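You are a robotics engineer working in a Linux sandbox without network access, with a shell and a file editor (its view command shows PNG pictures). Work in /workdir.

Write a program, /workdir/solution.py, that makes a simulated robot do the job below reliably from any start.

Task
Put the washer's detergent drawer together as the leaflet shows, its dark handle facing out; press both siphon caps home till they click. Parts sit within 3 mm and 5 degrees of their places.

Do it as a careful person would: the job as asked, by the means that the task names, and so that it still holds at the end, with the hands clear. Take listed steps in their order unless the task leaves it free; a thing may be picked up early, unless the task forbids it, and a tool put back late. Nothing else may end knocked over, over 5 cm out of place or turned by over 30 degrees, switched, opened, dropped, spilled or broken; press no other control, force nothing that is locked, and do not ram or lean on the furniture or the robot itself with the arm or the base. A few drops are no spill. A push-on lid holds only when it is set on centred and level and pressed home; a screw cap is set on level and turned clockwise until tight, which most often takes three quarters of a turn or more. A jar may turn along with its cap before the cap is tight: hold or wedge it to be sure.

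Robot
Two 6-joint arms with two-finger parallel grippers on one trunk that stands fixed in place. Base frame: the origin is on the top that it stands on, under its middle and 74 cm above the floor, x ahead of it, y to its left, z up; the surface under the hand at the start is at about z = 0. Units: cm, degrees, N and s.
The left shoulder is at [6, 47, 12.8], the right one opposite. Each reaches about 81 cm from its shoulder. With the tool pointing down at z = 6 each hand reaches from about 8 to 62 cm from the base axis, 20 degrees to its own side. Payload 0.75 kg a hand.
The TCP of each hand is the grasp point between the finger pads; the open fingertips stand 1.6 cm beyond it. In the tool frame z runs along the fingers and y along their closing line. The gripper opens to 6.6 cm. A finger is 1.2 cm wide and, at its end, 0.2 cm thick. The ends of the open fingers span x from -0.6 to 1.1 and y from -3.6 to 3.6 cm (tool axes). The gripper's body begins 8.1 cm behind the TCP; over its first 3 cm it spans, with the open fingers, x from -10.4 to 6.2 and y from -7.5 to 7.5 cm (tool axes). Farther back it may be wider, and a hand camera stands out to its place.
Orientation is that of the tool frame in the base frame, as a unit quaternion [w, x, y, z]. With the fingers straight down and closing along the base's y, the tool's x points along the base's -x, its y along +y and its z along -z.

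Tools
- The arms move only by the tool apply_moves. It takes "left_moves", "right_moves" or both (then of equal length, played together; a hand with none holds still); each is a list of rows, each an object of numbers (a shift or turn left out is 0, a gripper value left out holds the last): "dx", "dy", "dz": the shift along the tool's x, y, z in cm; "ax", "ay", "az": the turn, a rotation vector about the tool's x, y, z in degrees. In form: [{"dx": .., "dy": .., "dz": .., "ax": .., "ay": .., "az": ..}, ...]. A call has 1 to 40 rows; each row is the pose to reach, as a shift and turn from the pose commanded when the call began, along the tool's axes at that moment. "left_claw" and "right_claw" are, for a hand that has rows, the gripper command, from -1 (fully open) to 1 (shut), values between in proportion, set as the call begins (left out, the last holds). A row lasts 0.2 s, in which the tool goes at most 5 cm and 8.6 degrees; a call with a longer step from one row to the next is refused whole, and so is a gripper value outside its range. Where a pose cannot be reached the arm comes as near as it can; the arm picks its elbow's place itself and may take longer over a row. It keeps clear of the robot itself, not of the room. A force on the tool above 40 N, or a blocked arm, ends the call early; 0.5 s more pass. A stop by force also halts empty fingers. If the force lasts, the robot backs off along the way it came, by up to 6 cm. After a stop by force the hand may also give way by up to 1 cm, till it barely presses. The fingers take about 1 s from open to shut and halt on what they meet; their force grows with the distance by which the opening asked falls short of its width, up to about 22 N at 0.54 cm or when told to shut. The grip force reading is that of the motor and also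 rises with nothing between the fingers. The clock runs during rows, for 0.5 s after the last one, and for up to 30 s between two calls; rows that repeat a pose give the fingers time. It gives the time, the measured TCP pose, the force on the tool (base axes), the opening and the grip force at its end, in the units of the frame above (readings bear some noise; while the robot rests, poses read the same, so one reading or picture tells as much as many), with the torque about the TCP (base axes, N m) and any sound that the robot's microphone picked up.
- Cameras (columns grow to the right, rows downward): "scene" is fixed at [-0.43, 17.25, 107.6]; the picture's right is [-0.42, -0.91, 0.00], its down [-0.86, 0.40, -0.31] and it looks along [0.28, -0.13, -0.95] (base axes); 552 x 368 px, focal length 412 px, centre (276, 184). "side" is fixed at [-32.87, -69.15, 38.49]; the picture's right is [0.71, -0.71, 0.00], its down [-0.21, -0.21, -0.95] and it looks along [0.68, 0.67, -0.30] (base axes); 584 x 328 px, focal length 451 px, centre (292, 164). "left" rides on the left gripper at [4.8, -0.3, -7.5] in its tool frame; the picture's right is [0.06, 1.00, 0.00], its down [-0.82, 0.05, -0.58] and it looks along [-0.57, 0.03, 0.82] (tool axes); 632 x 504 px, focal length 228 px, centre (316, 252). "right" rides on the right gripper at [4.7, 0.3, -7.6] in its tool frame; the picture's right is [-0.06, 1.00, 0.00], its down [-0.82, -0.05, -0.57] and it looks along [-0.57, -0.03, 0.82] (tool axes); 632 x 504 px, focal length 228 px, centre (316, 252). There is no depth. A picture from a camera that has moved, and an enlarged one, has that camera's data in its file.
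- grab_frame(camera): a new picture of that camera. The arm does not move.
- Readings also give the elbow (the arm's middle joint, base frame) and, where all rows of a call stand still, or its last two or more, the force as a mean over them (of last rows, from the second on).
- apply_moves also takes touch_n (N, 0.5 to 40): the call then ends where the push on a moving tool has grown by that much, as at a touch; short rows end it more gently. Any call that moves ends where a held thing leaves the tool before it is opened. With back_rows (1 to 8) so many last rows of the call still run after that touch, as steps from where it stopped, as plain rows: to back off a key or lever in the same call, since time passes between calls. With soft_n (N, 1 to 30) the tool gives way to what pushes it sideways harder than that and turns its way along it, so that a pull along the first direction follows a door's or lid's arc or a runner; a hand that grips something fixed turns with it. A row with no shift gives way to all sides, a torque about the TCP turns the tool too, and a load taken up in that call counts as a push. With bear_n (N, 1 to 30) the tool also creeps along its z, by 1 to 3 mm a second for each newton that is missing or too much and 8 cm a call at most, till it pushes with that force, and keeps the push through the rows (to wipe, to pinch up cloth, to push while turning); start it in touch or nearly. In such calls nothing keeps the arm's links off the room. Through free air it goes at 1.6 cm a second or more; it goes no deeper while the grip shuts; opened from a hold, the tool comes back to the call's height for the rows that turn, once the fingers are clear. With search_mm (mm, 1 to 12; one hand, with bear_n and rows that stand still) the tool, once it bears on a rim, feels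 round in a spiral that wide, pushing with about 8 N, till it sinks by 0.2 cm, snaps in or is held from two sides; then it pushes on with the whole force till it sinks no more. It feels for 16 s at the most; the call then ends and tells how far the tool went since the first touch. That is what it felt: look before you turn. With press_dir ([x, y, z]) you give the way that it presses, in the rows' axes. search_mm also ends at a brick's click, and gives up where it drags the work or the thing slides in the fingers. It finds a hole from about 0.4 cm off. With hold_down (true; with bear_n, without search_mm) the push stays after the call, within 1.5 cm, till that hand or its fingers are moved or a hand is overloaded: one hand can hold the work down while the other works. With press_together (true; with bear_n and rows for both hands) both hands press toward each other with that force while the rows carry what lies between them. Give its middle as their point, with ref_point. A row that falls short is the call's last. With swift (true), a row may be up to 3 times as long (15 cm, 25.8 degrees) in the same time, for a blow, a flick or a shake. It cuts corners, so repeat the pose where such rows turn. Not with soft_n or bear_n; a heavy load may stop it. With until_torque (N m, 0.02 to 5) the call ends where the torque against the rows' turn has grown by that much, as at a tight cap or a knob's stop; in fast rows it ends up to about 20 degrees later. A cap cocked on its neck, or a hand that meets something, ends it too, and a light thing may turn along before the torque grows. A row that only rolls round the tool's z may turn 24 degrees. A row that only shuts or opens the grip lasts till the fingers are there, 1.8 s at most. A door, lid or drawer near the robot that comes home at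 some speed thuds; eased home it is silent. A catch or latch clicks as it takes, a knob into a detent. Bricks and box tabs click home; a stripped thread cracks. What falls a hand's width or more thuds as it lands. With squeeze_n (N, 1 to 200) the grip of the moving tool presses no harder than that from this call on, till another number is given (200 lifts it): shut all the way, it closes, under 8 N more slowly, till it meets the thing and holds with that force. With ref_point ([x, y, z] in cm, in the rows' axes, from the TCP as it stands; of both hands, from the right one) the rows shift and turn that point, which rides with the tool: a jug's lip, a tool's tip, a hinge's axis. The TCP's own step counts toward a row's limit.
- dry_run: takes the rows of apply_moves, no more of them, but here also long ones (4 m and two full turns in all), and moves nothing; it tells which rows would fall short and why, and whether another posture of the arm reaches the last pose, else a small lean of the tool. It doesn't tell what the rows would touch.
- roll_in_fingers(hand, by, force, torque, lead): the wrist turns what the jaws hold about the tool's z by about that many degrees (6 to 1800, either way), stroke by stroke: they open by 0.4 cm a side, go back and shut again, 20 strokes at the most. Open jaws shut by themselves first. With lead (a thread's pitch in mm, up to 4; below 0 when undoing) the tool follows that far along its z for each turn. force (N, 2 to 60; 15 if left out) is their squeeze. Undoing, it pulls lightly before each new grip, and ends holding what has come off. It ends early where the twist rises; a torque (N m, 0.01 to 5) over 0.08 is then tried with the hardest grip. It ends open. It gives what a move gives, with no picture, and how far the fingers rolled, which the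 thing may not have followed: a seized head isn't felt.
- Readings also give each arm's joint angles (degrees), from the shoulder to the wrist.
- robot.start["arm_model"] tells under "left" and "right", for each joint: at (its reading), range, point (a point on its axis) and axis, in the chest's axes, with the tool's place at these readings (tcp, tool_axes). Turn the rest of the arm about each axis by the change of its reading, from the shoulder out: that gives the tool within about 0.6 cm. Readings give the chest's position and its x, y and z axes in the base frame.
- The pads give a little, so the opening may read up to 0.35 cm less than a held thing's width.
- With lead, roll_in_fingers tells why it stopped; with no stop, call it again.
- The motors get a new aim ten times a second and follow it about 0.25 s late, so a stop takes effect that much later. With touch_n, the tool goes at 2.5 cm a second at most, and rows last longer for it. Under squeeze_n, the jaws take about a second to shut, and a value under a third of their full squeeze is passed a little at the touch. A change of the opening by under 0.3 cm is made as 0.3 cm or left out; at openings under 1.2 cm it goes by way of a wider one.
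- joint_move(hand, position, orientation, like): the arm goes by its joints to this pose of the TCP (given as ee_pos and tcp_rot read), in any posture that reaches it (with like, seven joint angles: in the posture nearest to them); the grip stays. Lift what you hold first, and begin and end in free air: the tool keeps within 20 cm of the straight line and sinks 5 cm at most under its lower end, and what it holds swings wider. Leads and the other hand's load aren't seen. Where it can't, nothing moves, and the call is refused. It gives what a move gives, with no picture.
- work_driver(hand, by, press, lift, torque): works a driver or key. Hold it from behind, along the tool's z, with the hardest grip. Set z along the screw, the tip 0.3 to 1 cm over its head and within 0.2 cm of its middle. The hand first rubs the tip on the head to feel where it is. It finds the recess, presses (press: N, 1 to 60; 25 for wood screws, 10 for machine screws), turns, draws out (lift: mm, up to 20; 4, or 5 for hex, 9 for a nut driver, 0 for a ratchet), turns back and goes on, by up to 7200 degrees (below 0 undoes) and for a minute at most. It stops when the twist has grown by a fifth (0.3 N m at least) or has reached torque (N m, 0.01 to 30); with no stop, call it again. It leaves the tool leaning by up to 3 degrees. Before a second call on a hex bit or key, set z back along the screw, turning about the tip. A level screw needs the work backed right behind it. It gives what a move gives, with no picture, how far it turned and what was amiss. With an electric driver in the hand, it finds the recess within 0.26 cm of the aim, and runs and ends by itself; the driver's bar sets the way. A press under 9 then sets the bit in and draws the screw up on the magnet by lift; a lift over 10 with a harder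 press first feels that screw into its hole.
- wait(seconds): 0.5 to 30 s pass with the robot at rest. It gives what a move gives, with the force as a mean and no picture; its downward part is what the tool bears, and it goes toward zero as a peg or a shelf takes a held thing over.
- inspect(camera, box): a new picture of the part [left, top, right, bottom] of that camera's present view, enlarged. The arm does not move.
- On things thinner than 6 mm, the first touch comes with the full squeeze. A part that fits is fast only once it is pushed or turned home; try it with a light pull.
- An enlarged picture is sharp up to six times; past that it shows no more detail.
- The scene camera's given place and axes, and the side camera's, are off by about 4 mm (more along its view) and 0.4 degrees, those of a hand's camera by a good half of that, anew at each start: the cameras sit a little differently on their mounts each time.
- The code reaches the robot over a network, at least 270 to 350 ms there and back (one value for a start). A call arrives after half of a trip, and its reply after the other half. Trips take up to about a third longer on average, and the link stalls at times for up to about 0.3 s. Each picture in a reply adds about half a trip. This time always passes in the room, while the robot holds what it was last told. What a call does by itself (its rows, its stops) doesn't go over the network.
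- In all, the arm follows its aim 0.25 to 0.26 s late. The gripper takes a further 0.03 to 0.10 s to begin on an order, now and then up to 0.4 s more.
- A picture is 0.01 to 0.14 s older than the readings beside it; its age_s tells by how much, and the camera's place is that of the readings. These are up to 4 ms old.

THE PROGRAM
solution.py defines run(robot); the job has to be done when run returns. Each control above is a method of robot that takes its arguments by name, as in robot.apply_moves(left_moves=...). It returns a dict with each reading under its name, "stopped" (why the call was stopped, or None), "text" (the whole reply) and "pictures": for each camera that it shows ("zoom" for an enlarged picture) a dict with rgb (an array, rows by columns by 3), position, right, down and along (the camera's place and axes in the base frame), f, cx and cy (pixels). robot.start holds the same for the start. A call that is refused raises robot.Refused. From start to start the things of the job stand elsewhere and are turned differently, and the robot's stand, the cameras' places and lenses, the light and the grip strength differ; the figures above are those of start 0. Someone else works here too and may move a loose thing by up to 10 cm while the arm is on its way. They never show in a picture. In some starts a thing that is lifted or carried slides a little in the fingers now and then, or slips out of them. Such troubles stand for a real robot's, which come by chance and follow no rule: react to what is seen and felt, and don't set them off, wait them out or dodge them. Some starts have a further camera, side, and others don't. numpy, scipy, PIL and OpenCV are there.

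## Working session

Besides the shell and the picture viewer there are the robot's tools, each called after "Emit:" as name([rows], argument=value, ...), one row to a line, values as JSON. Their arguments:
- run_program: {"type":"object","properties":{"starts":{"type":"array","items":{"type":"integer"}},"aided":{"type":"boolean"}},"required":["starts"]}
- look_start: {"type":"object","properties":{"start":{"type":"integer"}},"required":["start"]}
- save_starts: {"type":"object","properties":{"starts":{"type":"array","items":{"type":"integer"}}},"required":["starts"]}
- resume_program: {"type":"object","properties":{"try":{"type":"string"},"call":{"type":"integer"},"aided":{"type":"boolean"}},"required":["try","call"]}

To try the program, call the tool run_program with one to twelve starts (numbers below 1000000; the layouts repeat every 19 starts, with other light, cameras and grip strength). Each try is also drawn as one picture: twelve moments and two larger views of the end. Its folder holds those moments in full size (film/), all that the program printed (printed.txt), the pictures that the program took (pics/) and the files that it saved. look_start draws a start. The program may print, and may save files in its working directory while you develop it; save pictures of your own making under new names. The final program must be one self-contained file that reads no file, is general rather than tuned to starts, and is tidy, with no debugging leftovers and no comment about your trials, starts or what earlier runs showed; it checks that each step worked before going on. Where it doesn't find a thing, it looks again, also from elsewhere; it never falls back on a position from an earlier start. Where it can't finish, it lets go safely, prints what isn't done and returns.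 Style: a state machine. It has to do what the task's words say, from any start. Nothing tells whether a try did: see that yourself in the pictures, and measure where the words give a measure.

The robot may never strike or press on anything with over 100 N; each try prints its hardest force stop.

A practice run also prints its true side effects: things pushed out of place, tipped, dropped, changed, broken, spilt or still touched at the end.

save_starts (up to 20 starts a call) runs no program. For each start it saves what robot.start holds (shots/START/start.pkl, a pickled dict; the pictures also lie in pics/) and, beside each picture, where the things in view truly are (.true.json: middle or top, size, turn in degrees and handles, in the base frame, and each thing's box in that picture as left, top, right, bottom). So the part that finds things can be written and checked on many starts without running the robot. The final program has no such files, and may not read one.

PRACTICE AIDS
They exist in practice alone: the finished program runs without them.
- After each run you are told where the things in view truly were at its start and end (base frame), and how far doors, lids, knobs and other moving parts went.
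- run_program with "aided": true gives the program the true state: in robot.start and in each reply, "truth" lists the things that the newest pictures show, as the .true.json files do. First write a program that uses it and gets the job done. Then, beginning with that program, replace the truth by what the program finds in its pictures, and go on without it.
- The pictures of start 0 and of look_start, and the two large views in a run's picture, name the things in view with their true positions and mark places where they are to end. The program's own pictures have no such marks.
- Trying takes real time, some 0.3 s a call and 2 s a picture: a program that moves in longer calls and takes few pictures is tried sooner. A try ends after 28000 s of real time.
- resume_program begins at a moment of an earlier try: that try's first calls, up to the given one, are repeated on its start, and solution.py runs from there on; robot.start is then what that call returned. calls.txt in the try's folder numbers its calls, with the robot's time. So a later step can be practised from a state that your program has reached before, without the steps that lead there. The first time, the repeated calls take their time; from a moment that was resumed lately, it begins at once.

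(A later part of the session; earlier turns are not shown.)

```bash
cd /workdir; ls; wc -l dev/p*.py dev/x_debug.py
```

```text
data
dev
mont.py
pics
runs
shots
solution.py
start0
tmp
   10 dev/p00_head.py
   78 dev/p10_geom.py
   48 dev/p15_kin.py
   48 dev/p17_calib.py
  160 dev/p20_shapes.py
  168 dev/p25_things.py
  221 dev/p30_vision.py
  167 dev/p35_find.py
   74 dev/p40_room.py
  201 dev/p45_hand.py
  197 dev/p50_plan.py
  143 dev/p60_world.py
  286 dev/p70_skills.py
   93 dev/p80_machine.py
   99 dev/x_debug.py
 1993 total
```

```bash
cd /workdir; cat dev/p0*.py dev/p1*.py dev/p20*.py dev/p25*.py
```

```text
import collections
import functools
import itertools
import math

import cv2
import numpy as np
from scipy.spatial.distance import cdist
from scipy.spatial.transform import Rotation

# ----------------------------------------------------------------------------
# Poses: 4 x 4 matrices in cm; angles are degrees unless a name says otherwise
# ----------------------------------------------------------------------------

UP = np.array([0.0, 0.0, 1.0])


def unit(v):
    v = np.asarray(v, float)
    return v / np.maximum(np.linalg.norm(v, axis=-1, keepdims=True), 1e-12)


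def pose(p=(0, 0, 0), R=None):
    T = np.eye(4)
    T[:3, 3] = p
    if R is not None:
        T[:3, :3] = R
    return T


def shift(x=0.0, y=0.0, z=0.0):
    return pose((x, y, z))


def turn(axis, angle):
    c, s = math.cos(math.radians(angle)), math.sin(math.radians(angle))
    i, j = {"x": (1, 2), "y": (2, 0), "z": (0, 1)}[axis]
    T = np.eye(4)
    T[i, i], T[i, j], T[j, i], T[j, j] = c, -s, s, c
    return T


def inv(T):
    return pose(-T[:3, :3].T @ T[:3, 3], T[:3, :3].T)


def carry(T, points):
    return np.asarray(points, float) @ T[:3, :3].T + T[:3, 3]


def from_twist(v):
    """The pose for a shift (cm) and a rotation vector (radians)."""
    return pose(v[:3], cv2.Rodrigues(np.array(v[3:], float))[0])


def to_twist(T):
    return np.r_[T[:3, 3], Rotation.from_matrix(T[:3, :3]).as_rotvec()]


def gap(A, B):
    """The distance and the angle between two poses."""
    v = to_twist(inv(A) @ B)
    return float(np.linalg.norm(v[:3])), math.degrees(np.linalg.norm(v[3:]))


def yaw_of(T):
    return math.degrees(math.atan2(T[1, 0], T[0, 0]))


def wrap(angle):
    return (angle + 180.0) % 360.0 - 180.0


def angle_between(a, b):
    return math.degrees(math.acos(float(np.clip(unit(a) @ unit(b), -1, 1))))


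def skew(v):
    return np.array([[0, -v[2], v[1]], [v[2], 0, -v[0]], [-v[1], v[0], 0]])


def adjoint(T):
    A = np.zeros((6, 6))
    A[:3, :3] = A[3:, 3:] = T[:3, :3]
    A[:3, 3:] = skew(T[:3, 3]) @ T[:3, :3]
    return A


# ----------------------------------------------------------------------------
# Kinematics of an arm
# ----------------------------------------------------------------------------

SHOULDER = np.array([6.0, 47.0, 12.8])
UPPER_ARM, FOREARM, HAND = np.array([6.0, 0.0, 30.0]), 30.0, 20.0
SIDE = {"left": -1, "right": 1}
# The waist stops short of its range: beyond this the arm meets the robot's body.
JOINT_LOW = np.array([-55.0, -70.0, 20.0, -120.0, 12.0, -168.0])
JOINT_HIGH = np.array([76.0, 66.0, 160.0, 120.0, 122.0, 168.0])
COMMAND_HIGH = np.r_[JOINT_HIGH[0] + 0.2, JOINT_HIGH[1:] + 5]
# About how far a degree of each joint moves the hand, in cm.
LEVERS = np.array([0.8, 0.8, 0.7, 0.35, 0.35, 0.15])


def headroom(q):
    return float(np.minimum(q - JOINT_LOW, JOINT_HIGH - q).min())


def shoulder(side):
    return SHOULDER * (1, -SIDE[side], 1)


def chain(side, q):
    """The poses of the shoulder, the elbow, the wrist and the tool."""
    s = SIDE[side]
    base = pose(shoulder(side)) @ turn("z", s * q[0]) @ turn("y", q[1])
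    elbow = base @ pose(UPPER_ARM) @ turn("y", q[2])
    wrist = elbow @ shift(z=FOREARM) @ turn("z", s * q[3]) @ turn("y", q[4])
    return base, elbow, wrist, wrist @ turn("z", s * q[5]) @ shift(z=HAND)


def joints_for(side, T):
    """The joint angles, elbow up, for a tool pose; None if it is too far off."""
    s, upper = SIDE[side], math.hypot(UPPER_ARM[0], UPPER_ARM[2])
    x, y, z = T[:3, 3] - HAND * T[:3, 2] - shoulder(side)
    reach = math.sqrt(x * x + y * y + z * z)
    if not 5 < reach < upper + FOREARM:
        return None
    waist, slope = math.degrees(math.atan2(y, x)), math.degrees(math.acos(z / reach))
    first = slope - math.degrees(math.acos((reach ** 2 + upper ** 2 - FOREARM ** 2) / (2 * reach * upper)))
    second = slope + math.degrees(math.acos((reach ** 2 + FOREARM ** 2 - upper ** 2) / (2 * reach * FOREARM)))
    lift = first - math.degrees(math.atan2(UPPER_ARM[0], UPPER_ARM[2]))
    R = (turn("z", waist) @ turn("y", second))[:3, :3].T @ T[:3, :3]
    roll, pitch, spin = math.atan2(R[1, 2], R[0, 2]), math.acos(min(1, max(-1, R[2, 2]))), math.atan2(R[2, 1], -R[2, 0])
    return np.array([s * waist, lift, second - lift, s * math.degrees(roll), math.degrees(pitch), s * math.degrees(spin)])


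class Calibration:
    """How an arm truly stands for given readings: offsets of its joints, base and camera."""

    PRIOR = np.r_[np.full(6, 2.5), 0.7, 0.7, 0.3, np.full(3, 0.22), np.radians(np.full(3, 0.25))]
    NOISE = np.r_[np.full(3, 0.1), np.radians(np.full(3, 0.17))]

    def __init__(self, side, mount):
        self.side, self.told_mount = side, mount
        self.offsets, self.covariance = np.zeros(15), np.diag(self.PRIOR ** 2)
        self.sightings = []

    def mount(self):
        return self.told_mount @ from_twist(self.offsets[9:])

    def links(self, q):
        return [shift(*self.offsets[6:9]) @ T for T in chain(self.side, q + self.offsets[:6])]

    def camera(self, q):
        return self.links(q)[3] @ self.mount()

    def readings_for(self, T):
        q = joints_for(self.side, shift(*-self.offsets[6:9]) @ T)
        return None if q is None else q - self.offsets[:6]

    def _slopes(self, q):
        back, kept = inv(self.camera(q)), self.offsets
        columns = []
        for nudge in 1e-4 * np.eye(len(kept)):
            self.offsets = kept + nudge
            columns.append(to_twist(back @ self.camera(q)) / 1e-4)
        self.offsets = kept
        return np.array(columns).T

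    def doubt(self, q):
        """The covariance of the camera's pose at these readings."""
        J = self._slopes(q)
        return J @ self.covariance @ J.T + np.diag(self.NOISE ** 2)

    def learn(self, q, camera, covariance):
        """Take in where the camera was found to be at these readings."""
        self.sightings.append((q, camera, np.linalg.inv(covariance + np.diag(self.NOISE ** 2))))
        for _ in range(2):
            H, b = np.diag(self.PRIOR ** -2.0), -self.offsets / self.PRIOR ** 2
            for joints, seen, weight in self.sightings:
                J = self._slopes(joints)
                H, b = H + J.T @ weight @ J, b + J.T @ weight @ to_twist(inv(self.camera(joints)) @ seen)
            self.covariance = np.linalg.inv(H)
            self.offsets = self.offsets + self.covariance @ b
# ----------------------------------------------------------------------------
# Shapes of the parts
# ----------------------------------------------------------------------------

def block(x0, x1, y0, y1, z0, z1):
    return np.array([[x0, y0, z0], [x1, y1, z1]], float)


def slab(x, y, size_x, size_y, z0, z1):
    return block(x - size_x / 2, x + size_x / 2, y - size_y / 2, y + size_y / 2, z0, z1)


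BEVEL = 0.04


class Shape:
    """A part of one colour, made of blocks and upright rods, with points along its edges.

    `blocks` give edges except within `blanks`, `hiders` only hide what is behind them,
    `rods` are (x, y, radius, z0, z1) and `marks` are (block, face normal, colour) patches.
    """

    def __init__(self, colour, blocks=(), hiders=(), rods=(), marks=(), blanks=(), step=0.25):
        self.colour, self.rods, self.step, self.blanks = colour, list(rods), step, list(blanks)
        self.solid = np.array(list(blocks) + list(hiders)).reshape(-1, 2, 3)
        self.boxes = np.array(list(self.solid) + [slab(x, y, 2 * r, 2 * r, a, b) for x, y, r, a, b in rods])
        self.bounds = np.array([self.boxes[:, 0].min(0), self.boxes[:, 1].max(0)])
        self.middle = self.bounds.mean(0)
        rims = [[x + r * math.cos(a), y + r * math.sin(a), z] for x, y, r, *ends in rods for z in ends
                for a in np.arange(8) * math.pi / 4]
        self.corners = np.array([c for box in self.solid for c in itertools.product(*box.T)] + rims)
        found = [self._block_edges(b) for b in blocks] + [self._mark_edges(*m) for m in marks]
        found = [edge for edges in found for edge in edges]
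        self.edges = [np.concatenate(c) for c in zip(*found)] if found else None

    def _line(self, box, axis, corner):
        count = max(2, round((box[1, axis] - box[0, axis]) / self.step))
        points = np.tile(corner, (count, 1))
        points[:, axis] = box[0, axis] + (np.arange(count) + 0.5) / count * (box[1, axis] - box[0, axis])
        return points

    def _filled(self, points):
        p, boxes = points[:, None], np.array(list(self.solid) + self.blanks)
        return ((p > boxes[:, 0]) & (p < boxes[:, 1])).all(2).any(1)

    def _block_edges(self, box):
        """Per outer edge: points, the normals of its two faces, and no mark colour."""
        for a, b, c in ((0, 1, 2), (1, 2, 0), (2, 0, 1)):
            for sb, sc in itertools.product((0, 1), (0, 1)):
                corner = np.zeros(3)
                corner[b], corner[c] = box[sb, b], box[sc, c]
                n1, n2 = np.eye(3)[b] * (2 * sb - 1), np.eye(3)[c] * (2 * sc - 1)
                p = self._line(box, a, corner)
                p = p[~(self._filled(p + 0.02 * (n1 - n2)) | self._filled(p + 0.02 * (n2 - n1)))]
                yield p, np.tile(n1, (len(p), 1)), np.tile(n2, (len(p), 1)), np.full(len(p), "", "U6")

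    def _mark_edges(self, box, normal, colour):
        """Per side of a patch: points, its normal, the way out of it, and its colour."""
        c = int(np.argmax(np.abs(normal)))
        for a, b in itertools.permutations([i for i in range(3) if i != c]):
            if box[1, a] - box[0, a] < 0.5:
                continue
            for sb in (0, 1):
                corner = np.zeros(3)
                corner[b], corner[c] = box[sb, b], box[int(normal[c] > 0), c]
                p = self._line(box, a, corner)
                out = np.eye(3)[b] * (2 * sb - 1)
                yield p, np.tile(normal, (len(p), 1)), np.tile(out, (len(p), 1)), np.full(len(p), colour, "U6")

    def outline(self, eye):
        """Edges facing an eye: points, tangents, ways outward, kinds and colours.

        The kind is 0 at an outline, 1 at a crease under a top face and 2 at a mark.
        """
        found = []
        if self.edges is not None:
            p, n1, n2, mark = self.edges
            ray = unit(eye - p)
            f1, f2 = (ray * n1).sum(1), (ray * n2).sum(1)
            is_mark = mark != ""
            crease = (np.minimum(f1, f2) > 0) & ~is_mark
            swap = np.where(crease, n2[:, 2] > 0.5, (f2 > f1) & ~is_mark)
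            face, out = np.where(swap[:, None], n2, n1), np.where(swap[:, None], n1, n2)
            facing = np.where(swap, f2, f1)
            keep = (facing > 0.1) & ~(crease & ((face[:, 2] < 0.5) | (np.minimum(f1, f2) < 0.08)))
            kind = np.where(is_mark, 2, crease.astype(int))
            colour = np.where(is_mark, mark, self.colour)
            found.append([v[keep] for v in (p, np.cross(n1, n2), out, kind, colour)])
        for rod in self.rods:
            p, tangent, out = self._rod_outline(rod, eye)
            found.append([p, tangent, out, np.zeros(len(p), int), np.full(len(p), self.colour, "U6")])
        return [np.concatenate(c) for c in zip(*found)]

    def _rod_outline(self, rod, eye):
        x, y, r, z0, z1 = rod
        axis = np.array([x, y, 0.0])
        away = eye - axis
        heading = math.atan2(away[1], away[0])
        half = math.acos(min(1.0, r / max(math.hypot(away[0], away[1]), 1e-6)))
        pieces = []
        heights = np.arange(z0 + 0.3, z1 - 0.25, self.step / 2)
        for a in (heading - half, heading + half) if half > 0 else ():
            out = np.tile([math.cos(a), math.sin(a), 0.0], (len(heights), 1))
            pieces.append((axis + r * out + heights[:, None] * UP, np.tile(UP, (len(heights), 1)), out))
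        a = np.arange(0, 2 * math.pi, self.step / 2 / r)
        radial = np.c_[np.cos(a), np.sin(a), 0 * a]
        for z, sign in ((z0, -1), (z1, 1)):
            p = axis + r * radial + z * UP
            side_seen, end_seen = ((eye - p) * radial).sum(1) > 0, sign * (eye[2] - z) > 0
            keep = side_seen != end_seen
            out = unit(radial + sign * UP)
            pieces.append(((p - BEVEL * out)[keep], np.cross(UP, radial)[keep], out[keep]))
        return [np.concatenate(c) for c in zip(*pieces)]

    def hit(self, eye, points):
        """How far toward each point, as a fraction of the way, a ray from the eye meets the shape."""
        ray = points - eye
        ray = np.where(np.abs(ray) < 1e-9, 1e-9, ray)
        first = np.full(len(points), np.inf)
        for lo, hi in self.solid:
            a, b = (lo - eye) / ray, (hi - eye) / ray
            enter, leave = np.minimum(a, b).max(1), np.maximum(a, b).min(1)
            first = np.where((enter < leave) & (enter > 0), np.minimum(first, enter), first)
        for x, y, r, z0, z1 in self.rods:
            e = eye[:2] - (x, y)
            qa, qb = (ray[:, :2] ** 2).sum(1), ray[:, :2] @ e
            root = np.sqrt(np.maximum(qb ** 2 - qa * (e @ e - (r - 0.03) ** 2), 0))
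            a, b = (z0 + 0.05 - eye[2]) / ray[:, 2], (z1 - 0.05 - eye[2]) / ray[:, 2]
            enter = np.maximum((-qb - root) / qa, np.minimum(a, b))
            leave = np.minimum((-qb + root) / qa, np.maximum(a, b))
            first = np.where((enter < leave) & (enter > 0), np.minimum(first, enter), first)
        return first

    def contains(self, points):
        p = points[:, None]
        return ((p > self.solid[:, 0]) & (p < self.solid[:, 1])).all(2).any(1)


class Assembly:
    """A body with other shapes fixed to it, each at a pose that is square to the body."""

    def __init__(self, body, fixed):
        self.colour, self.members = body.colour, [(body, np.eye(4))] + fixed
        self.boxes = np.concatenate([np.sort(carry(T, shape.boxes), 1) for shape, T in self.members])
        self.corners = np.concatenate([carry(T, shape.corners) for shape, T in self.members])
        self.bounds, self.middle = np.array([self.corners.min(0), self.corners.max(0)]), body.middle

    def outline(self, eye):
        found = []
        for shape, T in self.members:
            p, tangent, out, kind, colour = shape.outline(carry(inv(T), eye))
            p, keep = carry(T, p), np.ones(len(p), bool)
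            for other, place in self.members:
                if other is not shape:
                    keep &= ~other.contains(carry(inv(place), p))
            found.append([v[keep] for v in (p, tangent @ T[:3, :3].T, out @ T[:3, :3].T, kind, colour)])
        return [np.concatenate(c) for c in zip(*found)]

    def hit(self, eye, points):
        return np.min([shape.hit(carry(inv(T), eye), carry(inv(T), points)) for shape, T in self.members], 0)
# ----------------------------------------------------------------------------
# The things of the job
# ----------------------------------------------------------------------------

FLOOR, RIM, LEDGE = 0.4, 4.4, 0.8
DIVIDER_X, BAY_X = 2.7, {"blue": 0.0, "green": 5.5}
POST_Y, POST_TOP, INSERT_Y, GATE_X, GATE_Y, PEG_Y, PEG_TOP = 6.3, 3.5, -4.0, -5.75, 1.0, -10.95, 3.2
CAP_RADIUS, CAP_LENGTH, PLATE_HEIGHT = 1.05, 5.6, 5.8
HOLDER_FLOOR, HOLDER_PITCH = 0.8, 4.5
LEAFLET_LEAN, LEAFLET_DEPTH = 30.0, 19.0
FINGERTIP, FULL_OPENING = 1.6, 6.6
HALF_TURN = turn("z", 180)
SWIVELS = (0, -14, 14, -28, 28)


def tool_down(yaw, lean=0.0):
    """The tool pointing down; a lean moves the wrist toward `yaw` and raises the camera's side."""
    return turn("z", yaw) @ turn("y", 180 + lean)


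def with_tip_at(tip, attitude):
    return pose(tip) @ attitude @ shift(z=-FINGERTIP)


class Grip:
    """A tool pose in a thing's frame, and the width that the fingers close on."""

    def __init__(self, T, width):
        self.T, self.width = T, width
        self.wide, self.loose = min(FULL_OPENING, width + 2.6), min(FULL_OPENING, width + 1.4)


def top_grips(place, width, leans):
    """Grips across the y of `place`, with the lower corner of the fingertips at its origin."""
    leans = sorted({sign * lean for lean in leans for sign in (-1, 1)})
    return [Grip(place @ with_tip_at(0.6 * abs(math.sin(math.radians(lean))) * UP, tool_down(yaw, lean)), width)
            for lean in leans for yaw in (0, 180)]


# The side that tells which way round a part lies: its normal, dark spots on lighter ground, and the turn that hides it.
Face = collections.namedtuple("Face", "normal spots ground backward")


class Node:
    """Something with a pose: a camera, or a thing."""

    def __init__(self, T=None):
        self.T = None if T is None else T.copy()


class Thing(Node):
    """Something on the table. Its pose is None while it is not known.

    `rest` is its pose when it rests at the origin, `twins` are the turns that leave it
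    alike, and `lookalikes` the moves that leave its outline much alike. It is sought
    within the range of `yaws`.
    """

    def __init__(self, name, shape, grips=(), rest=np.eye(4), twins=(np.eye(4),), lookalikes=(), yaws=(0, 180)):
        super().__init__()
        self.name, self.shape, self.body, self.grips = name, shape, shape, grips
        self.rest, self.twins, self.lookalikes, self.yaws = rest, twins, lookalikes, yaws
        self.radius = np.linalg.norm(np.ptp(shape.bounds, axis=0)) / 2

    def middle(self):
        return carry(self.T, self.shape.middle)


class Part(Thing):
    """A thing that goes into the drawer.

    `seat` is its place in the drawer's frame, `hurdles` are the heights above that at which
    it has to get through something narrow, and `bias` is the way off its seat in which that is easiest.
    The fingers open at the height `let_go`. `swivels` are the angles by which closing fingers may
    turn it on the table.
    """

    def __init__(self, name, shape, grips, seat, hurdles, let_go=0.0, swivels=(0,), face=None, bias=np.eye(4), **more):
        super().__init__(name, shape, grips, **more)
        self.seat, self.hurdles, self.bias, self.let_go = seat, hurdles, bias, let_go
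        self.swivels, self.face = swivels, face
        self.seated = self.examined = self.lifted = self.clicked = False
        self.stands = self.rest[2, 3] != HOLDER_FLOOR
        (x0, y0, _), (x1, y1, _) = shape.bounds
        self.feet = np.array([[x0, 0, 0], [x1, 0, 0], [0, y0, 0], [0, y1, 0]])


def make_drawer():
    """Origin under the middle of the tub; y runs from the front to the back."""
    tub = [block(-8.5, -8.2, -10, 10, 0, RIM), block(8.2, 8.5, -10, 10, 0, RIM),
           block(-8.2, 8.2, -10, -9.7, 0, RIM), block(-8.2, 8.2, 9.7, 10, 0, RIM),
           block(-7, 7, -12.1, -10, 0, LEDGE)]
    hiders = [block(-8.2, 8.2, -9.7, 9.7, 0, FLOOR), slab(-3.4, GATE_Y, 0.8, 1.0, 0, RIM),
              slab(-7.9, GATE_Y, 0.6, 1.0, 0, RIM)]
    hiders += [slab(x, y, 1.0, 0.6, 0, RIM - 0.05) for x in (-DIVIDER_X, DIVIDER_X) for y in (-9.4, 9.4)]
    hiders += [slab(x, POST_Y, 1.0, 1.0, 0, POST_TOP) for x in BAY_X.values()]
    hiders += [slab(x, INSERT_Y + y, 3.2, 0.3, 0, 1.2) for x in BAY_X.values() for y in (-2.9, 2.9)]
    hiders += [slab(x, PEG_Y, 0.9, 0.9, 0, PEG_TOP) for x in (-5, 5)]
    marks = [(slab(x, 1.9, 2.4, 1.4, 0, FLOOR + 0.02), UP, colour) for colour, x in BAY_X.items()]
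    marks += [(slab(x, 0, 0.23, 17.6, 0, FLOOR + 0.02), UP, "line") for x in (-DIVIDER_X, DIVIDER_X)]
    places = [shift(x, y, RIM - 1.2) @ turn("z", 90) for x, y in ((-8.35, -3), (-8.35, 4), (8.35, 1.5))]
    places += [shift(x, y, RIM - 1.2) for x in (-5.6, 0) for y in (-9.85, 9.85)]
    grips = [grip for place in places for grip in top_grips(place, 0.3, (0, 15, 30))]
    lookalikes = [shift(y=-1.0), HALF_TURN, shift(y=-1.0) @ HALF_TURN, shift(y=-2.1) @ HALF_TURN]
    return Thing("drawer", Shape("white", tub, hiders, marks=marks, step=0.3), grips, lookalikes=lookalikes, yaws=(0, 360))


def make_leaflet():
    """A sheet that leans back toward its y."""
    shape = Shape("white", [block(-21, 21, 0, 0.2, 0, 30.4)], step=0.6)
    return Thing("leaflet", shape, rest=turn("x", -LEAFLET_LEAN), yaws=(-135, -45))


def make_holder():
    bars = [slab(0, y + side, 10, 0.8, 0, 2.2) for y in (-HOLDER_PITCH, 0, HOLDER_PITCH) for side in (-0.6, 0.6)]
    return Thing("holder", Shape("wood", hiders=[slab(0, 0, 10, 12, 0, HOLDER_FLOOR)] + bars))


def make_plate(name, colour, length, tab, seat):
    cuts = [slab(x, 0, 0.8, 0.4, -0.02, 0.4) for x in (-length / 2 + 0.05, length / 2 - 0.05)]
    shape = Shape(colour, [slab(0, 0, length, 0.3, 0, 4.0), slab(0, 0, tab, 0.3, 4.0, PLATE_HEIGHT)],
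                  step=0.25 if length > 10 else 0.12, blanks=cuts)
    grips = top_grips(shift(z=4.35), 0.3, (0, 12, 24, 36))
    return Part(name, shape, grips, seat, [RIM - FLOOR], rest=shift(z=HOLDER_FLOOR), twins=(np.eye(4), HALF_TURN),
                lookalikes=[shift(x=x * length) for x in (-0.12, -0.06, 0.06, 0.12)])


def make_insert(name, colour):
    walls = [slab(x, 0, 0.28, 5.4, 0, 3.8) for x in (-2.31, 2.31)]
    walls += [slab(0, y, 4.34, 0.28, 0, 3.8) for y in (-2.56, 2.56)]
    hiders = [slab(0, 0, 4.4, 4.9, 0, 0.3), slab(0, 0, 4.4, 0.4, 0, 3.8)]
    shape = Shape(colour, walls + [slab(0, 0, 2.6, 0.4, 3.8, 5.8)], hiders, step=0.15)
    grips = top_grips(shift(z=4.25), 0.4, (0, 12, 24, 36, 46, 55))
    grips += top_grips(shift(z=2.2) @ turn("z", 90), 4.9, (46, 55, 62))
    seat = shift(BAY_X[colour], INSERT_Y, FLOOR)
    return Part(name, shape, grips, seat, [PLATE_HEIGHT, 0.75], swivels=SWIVELS, twins=(np.eye(4), HALF_TURN),
                lookalikes=[turn("z", 90)])


def make_fascia():
    """The handle is on the side of -y."""
    shape = Shape("white", [slab(0, 0, 19.0, 1.8, 0, 6.0)], [block(-5.5, 5.5, -1.3, -0.9, 3.0, 4.4)])
    grips = top_grips(shift(z=4.3), 1.8, (0, 12, 24, 36, 46))
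    along = np.arange(-4.5, 5, 1.0)
    spots, ground = (np.array([[x, y, z] for x in along]) for y, z in ((-1.2, 3.9), (-0.92, 5.4)))
    face = Face(np.array([0, -1.0, 0]), spots, ground, HALF_TURN)
    return Part("fascia", shape, grips, shift(0, PEG_Y, LEDGE), [RIM - LEDGE], swivels=SWIVELS, face=face,
                bias=shift(y=-0.09))


def make_cap(colour):
    """Origin in the middle of the mouth; z runs to the closed end, and x down when it lies."""
    shape = Shape(colour, rods=[(0, 0, CAP_RADIUS, 0, CAP_LENGTH)], step=0.2)
    grips = [Grip(shift(z=4.3 if slant < 60 else 2.8) @ tool_down(yaw, lean) @ shift(z=0.55 - FINGERTIP), 2 * CAP_RADIUS)
             for slant in (40, 47, 54, 70, 90, 110, 130) for yaw, lean in ((0, -slant), (180, slant))]
    ring = np.array([[math.cos(a), math.sin(a), 0.0] for a in np.arange(12) * math.pi / 6])
    face = Face(-UP, 0.25 * ring, 0.83 * ring, shift(z=CAP_LENGTH) @ turn("x", 180))
    return Part(f"{colour} cap", shape, grips, shift(BAY_X[colour], POST_Y, FLOOR), [POST_TOP - FLOOR], 1.2, SWIVELS, face,
                rest=shift(-CAP_LENGTH / 2, 0, CAP_RADIUS) @ turn("y", 90), twins=[turn("z", a) for a in range(0, 360, 15)])


def make_parts():
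    """The parts in the order of the leaflet."""
    dividers = [make_plate(f"{name} divider", "grey", 19.2, 4.0, shift(x, 0, FLOOR) @ turn("z", 90))
                for name, x in (("right", DIVIDER_X), ("left", -DIVIDER_X))]
    gate = make_plate("gate", "yellow", 4.8, 2.4, shift(GATE_X, GATE_Y, FLOOR))
    inserts = [make_insert("softener insert", "blue"), make_insert("bleach insert", "green")]
    return [make_cap("blue"), make_cap("green"), *dividers, gate, *inserts, make_fascia()]
```

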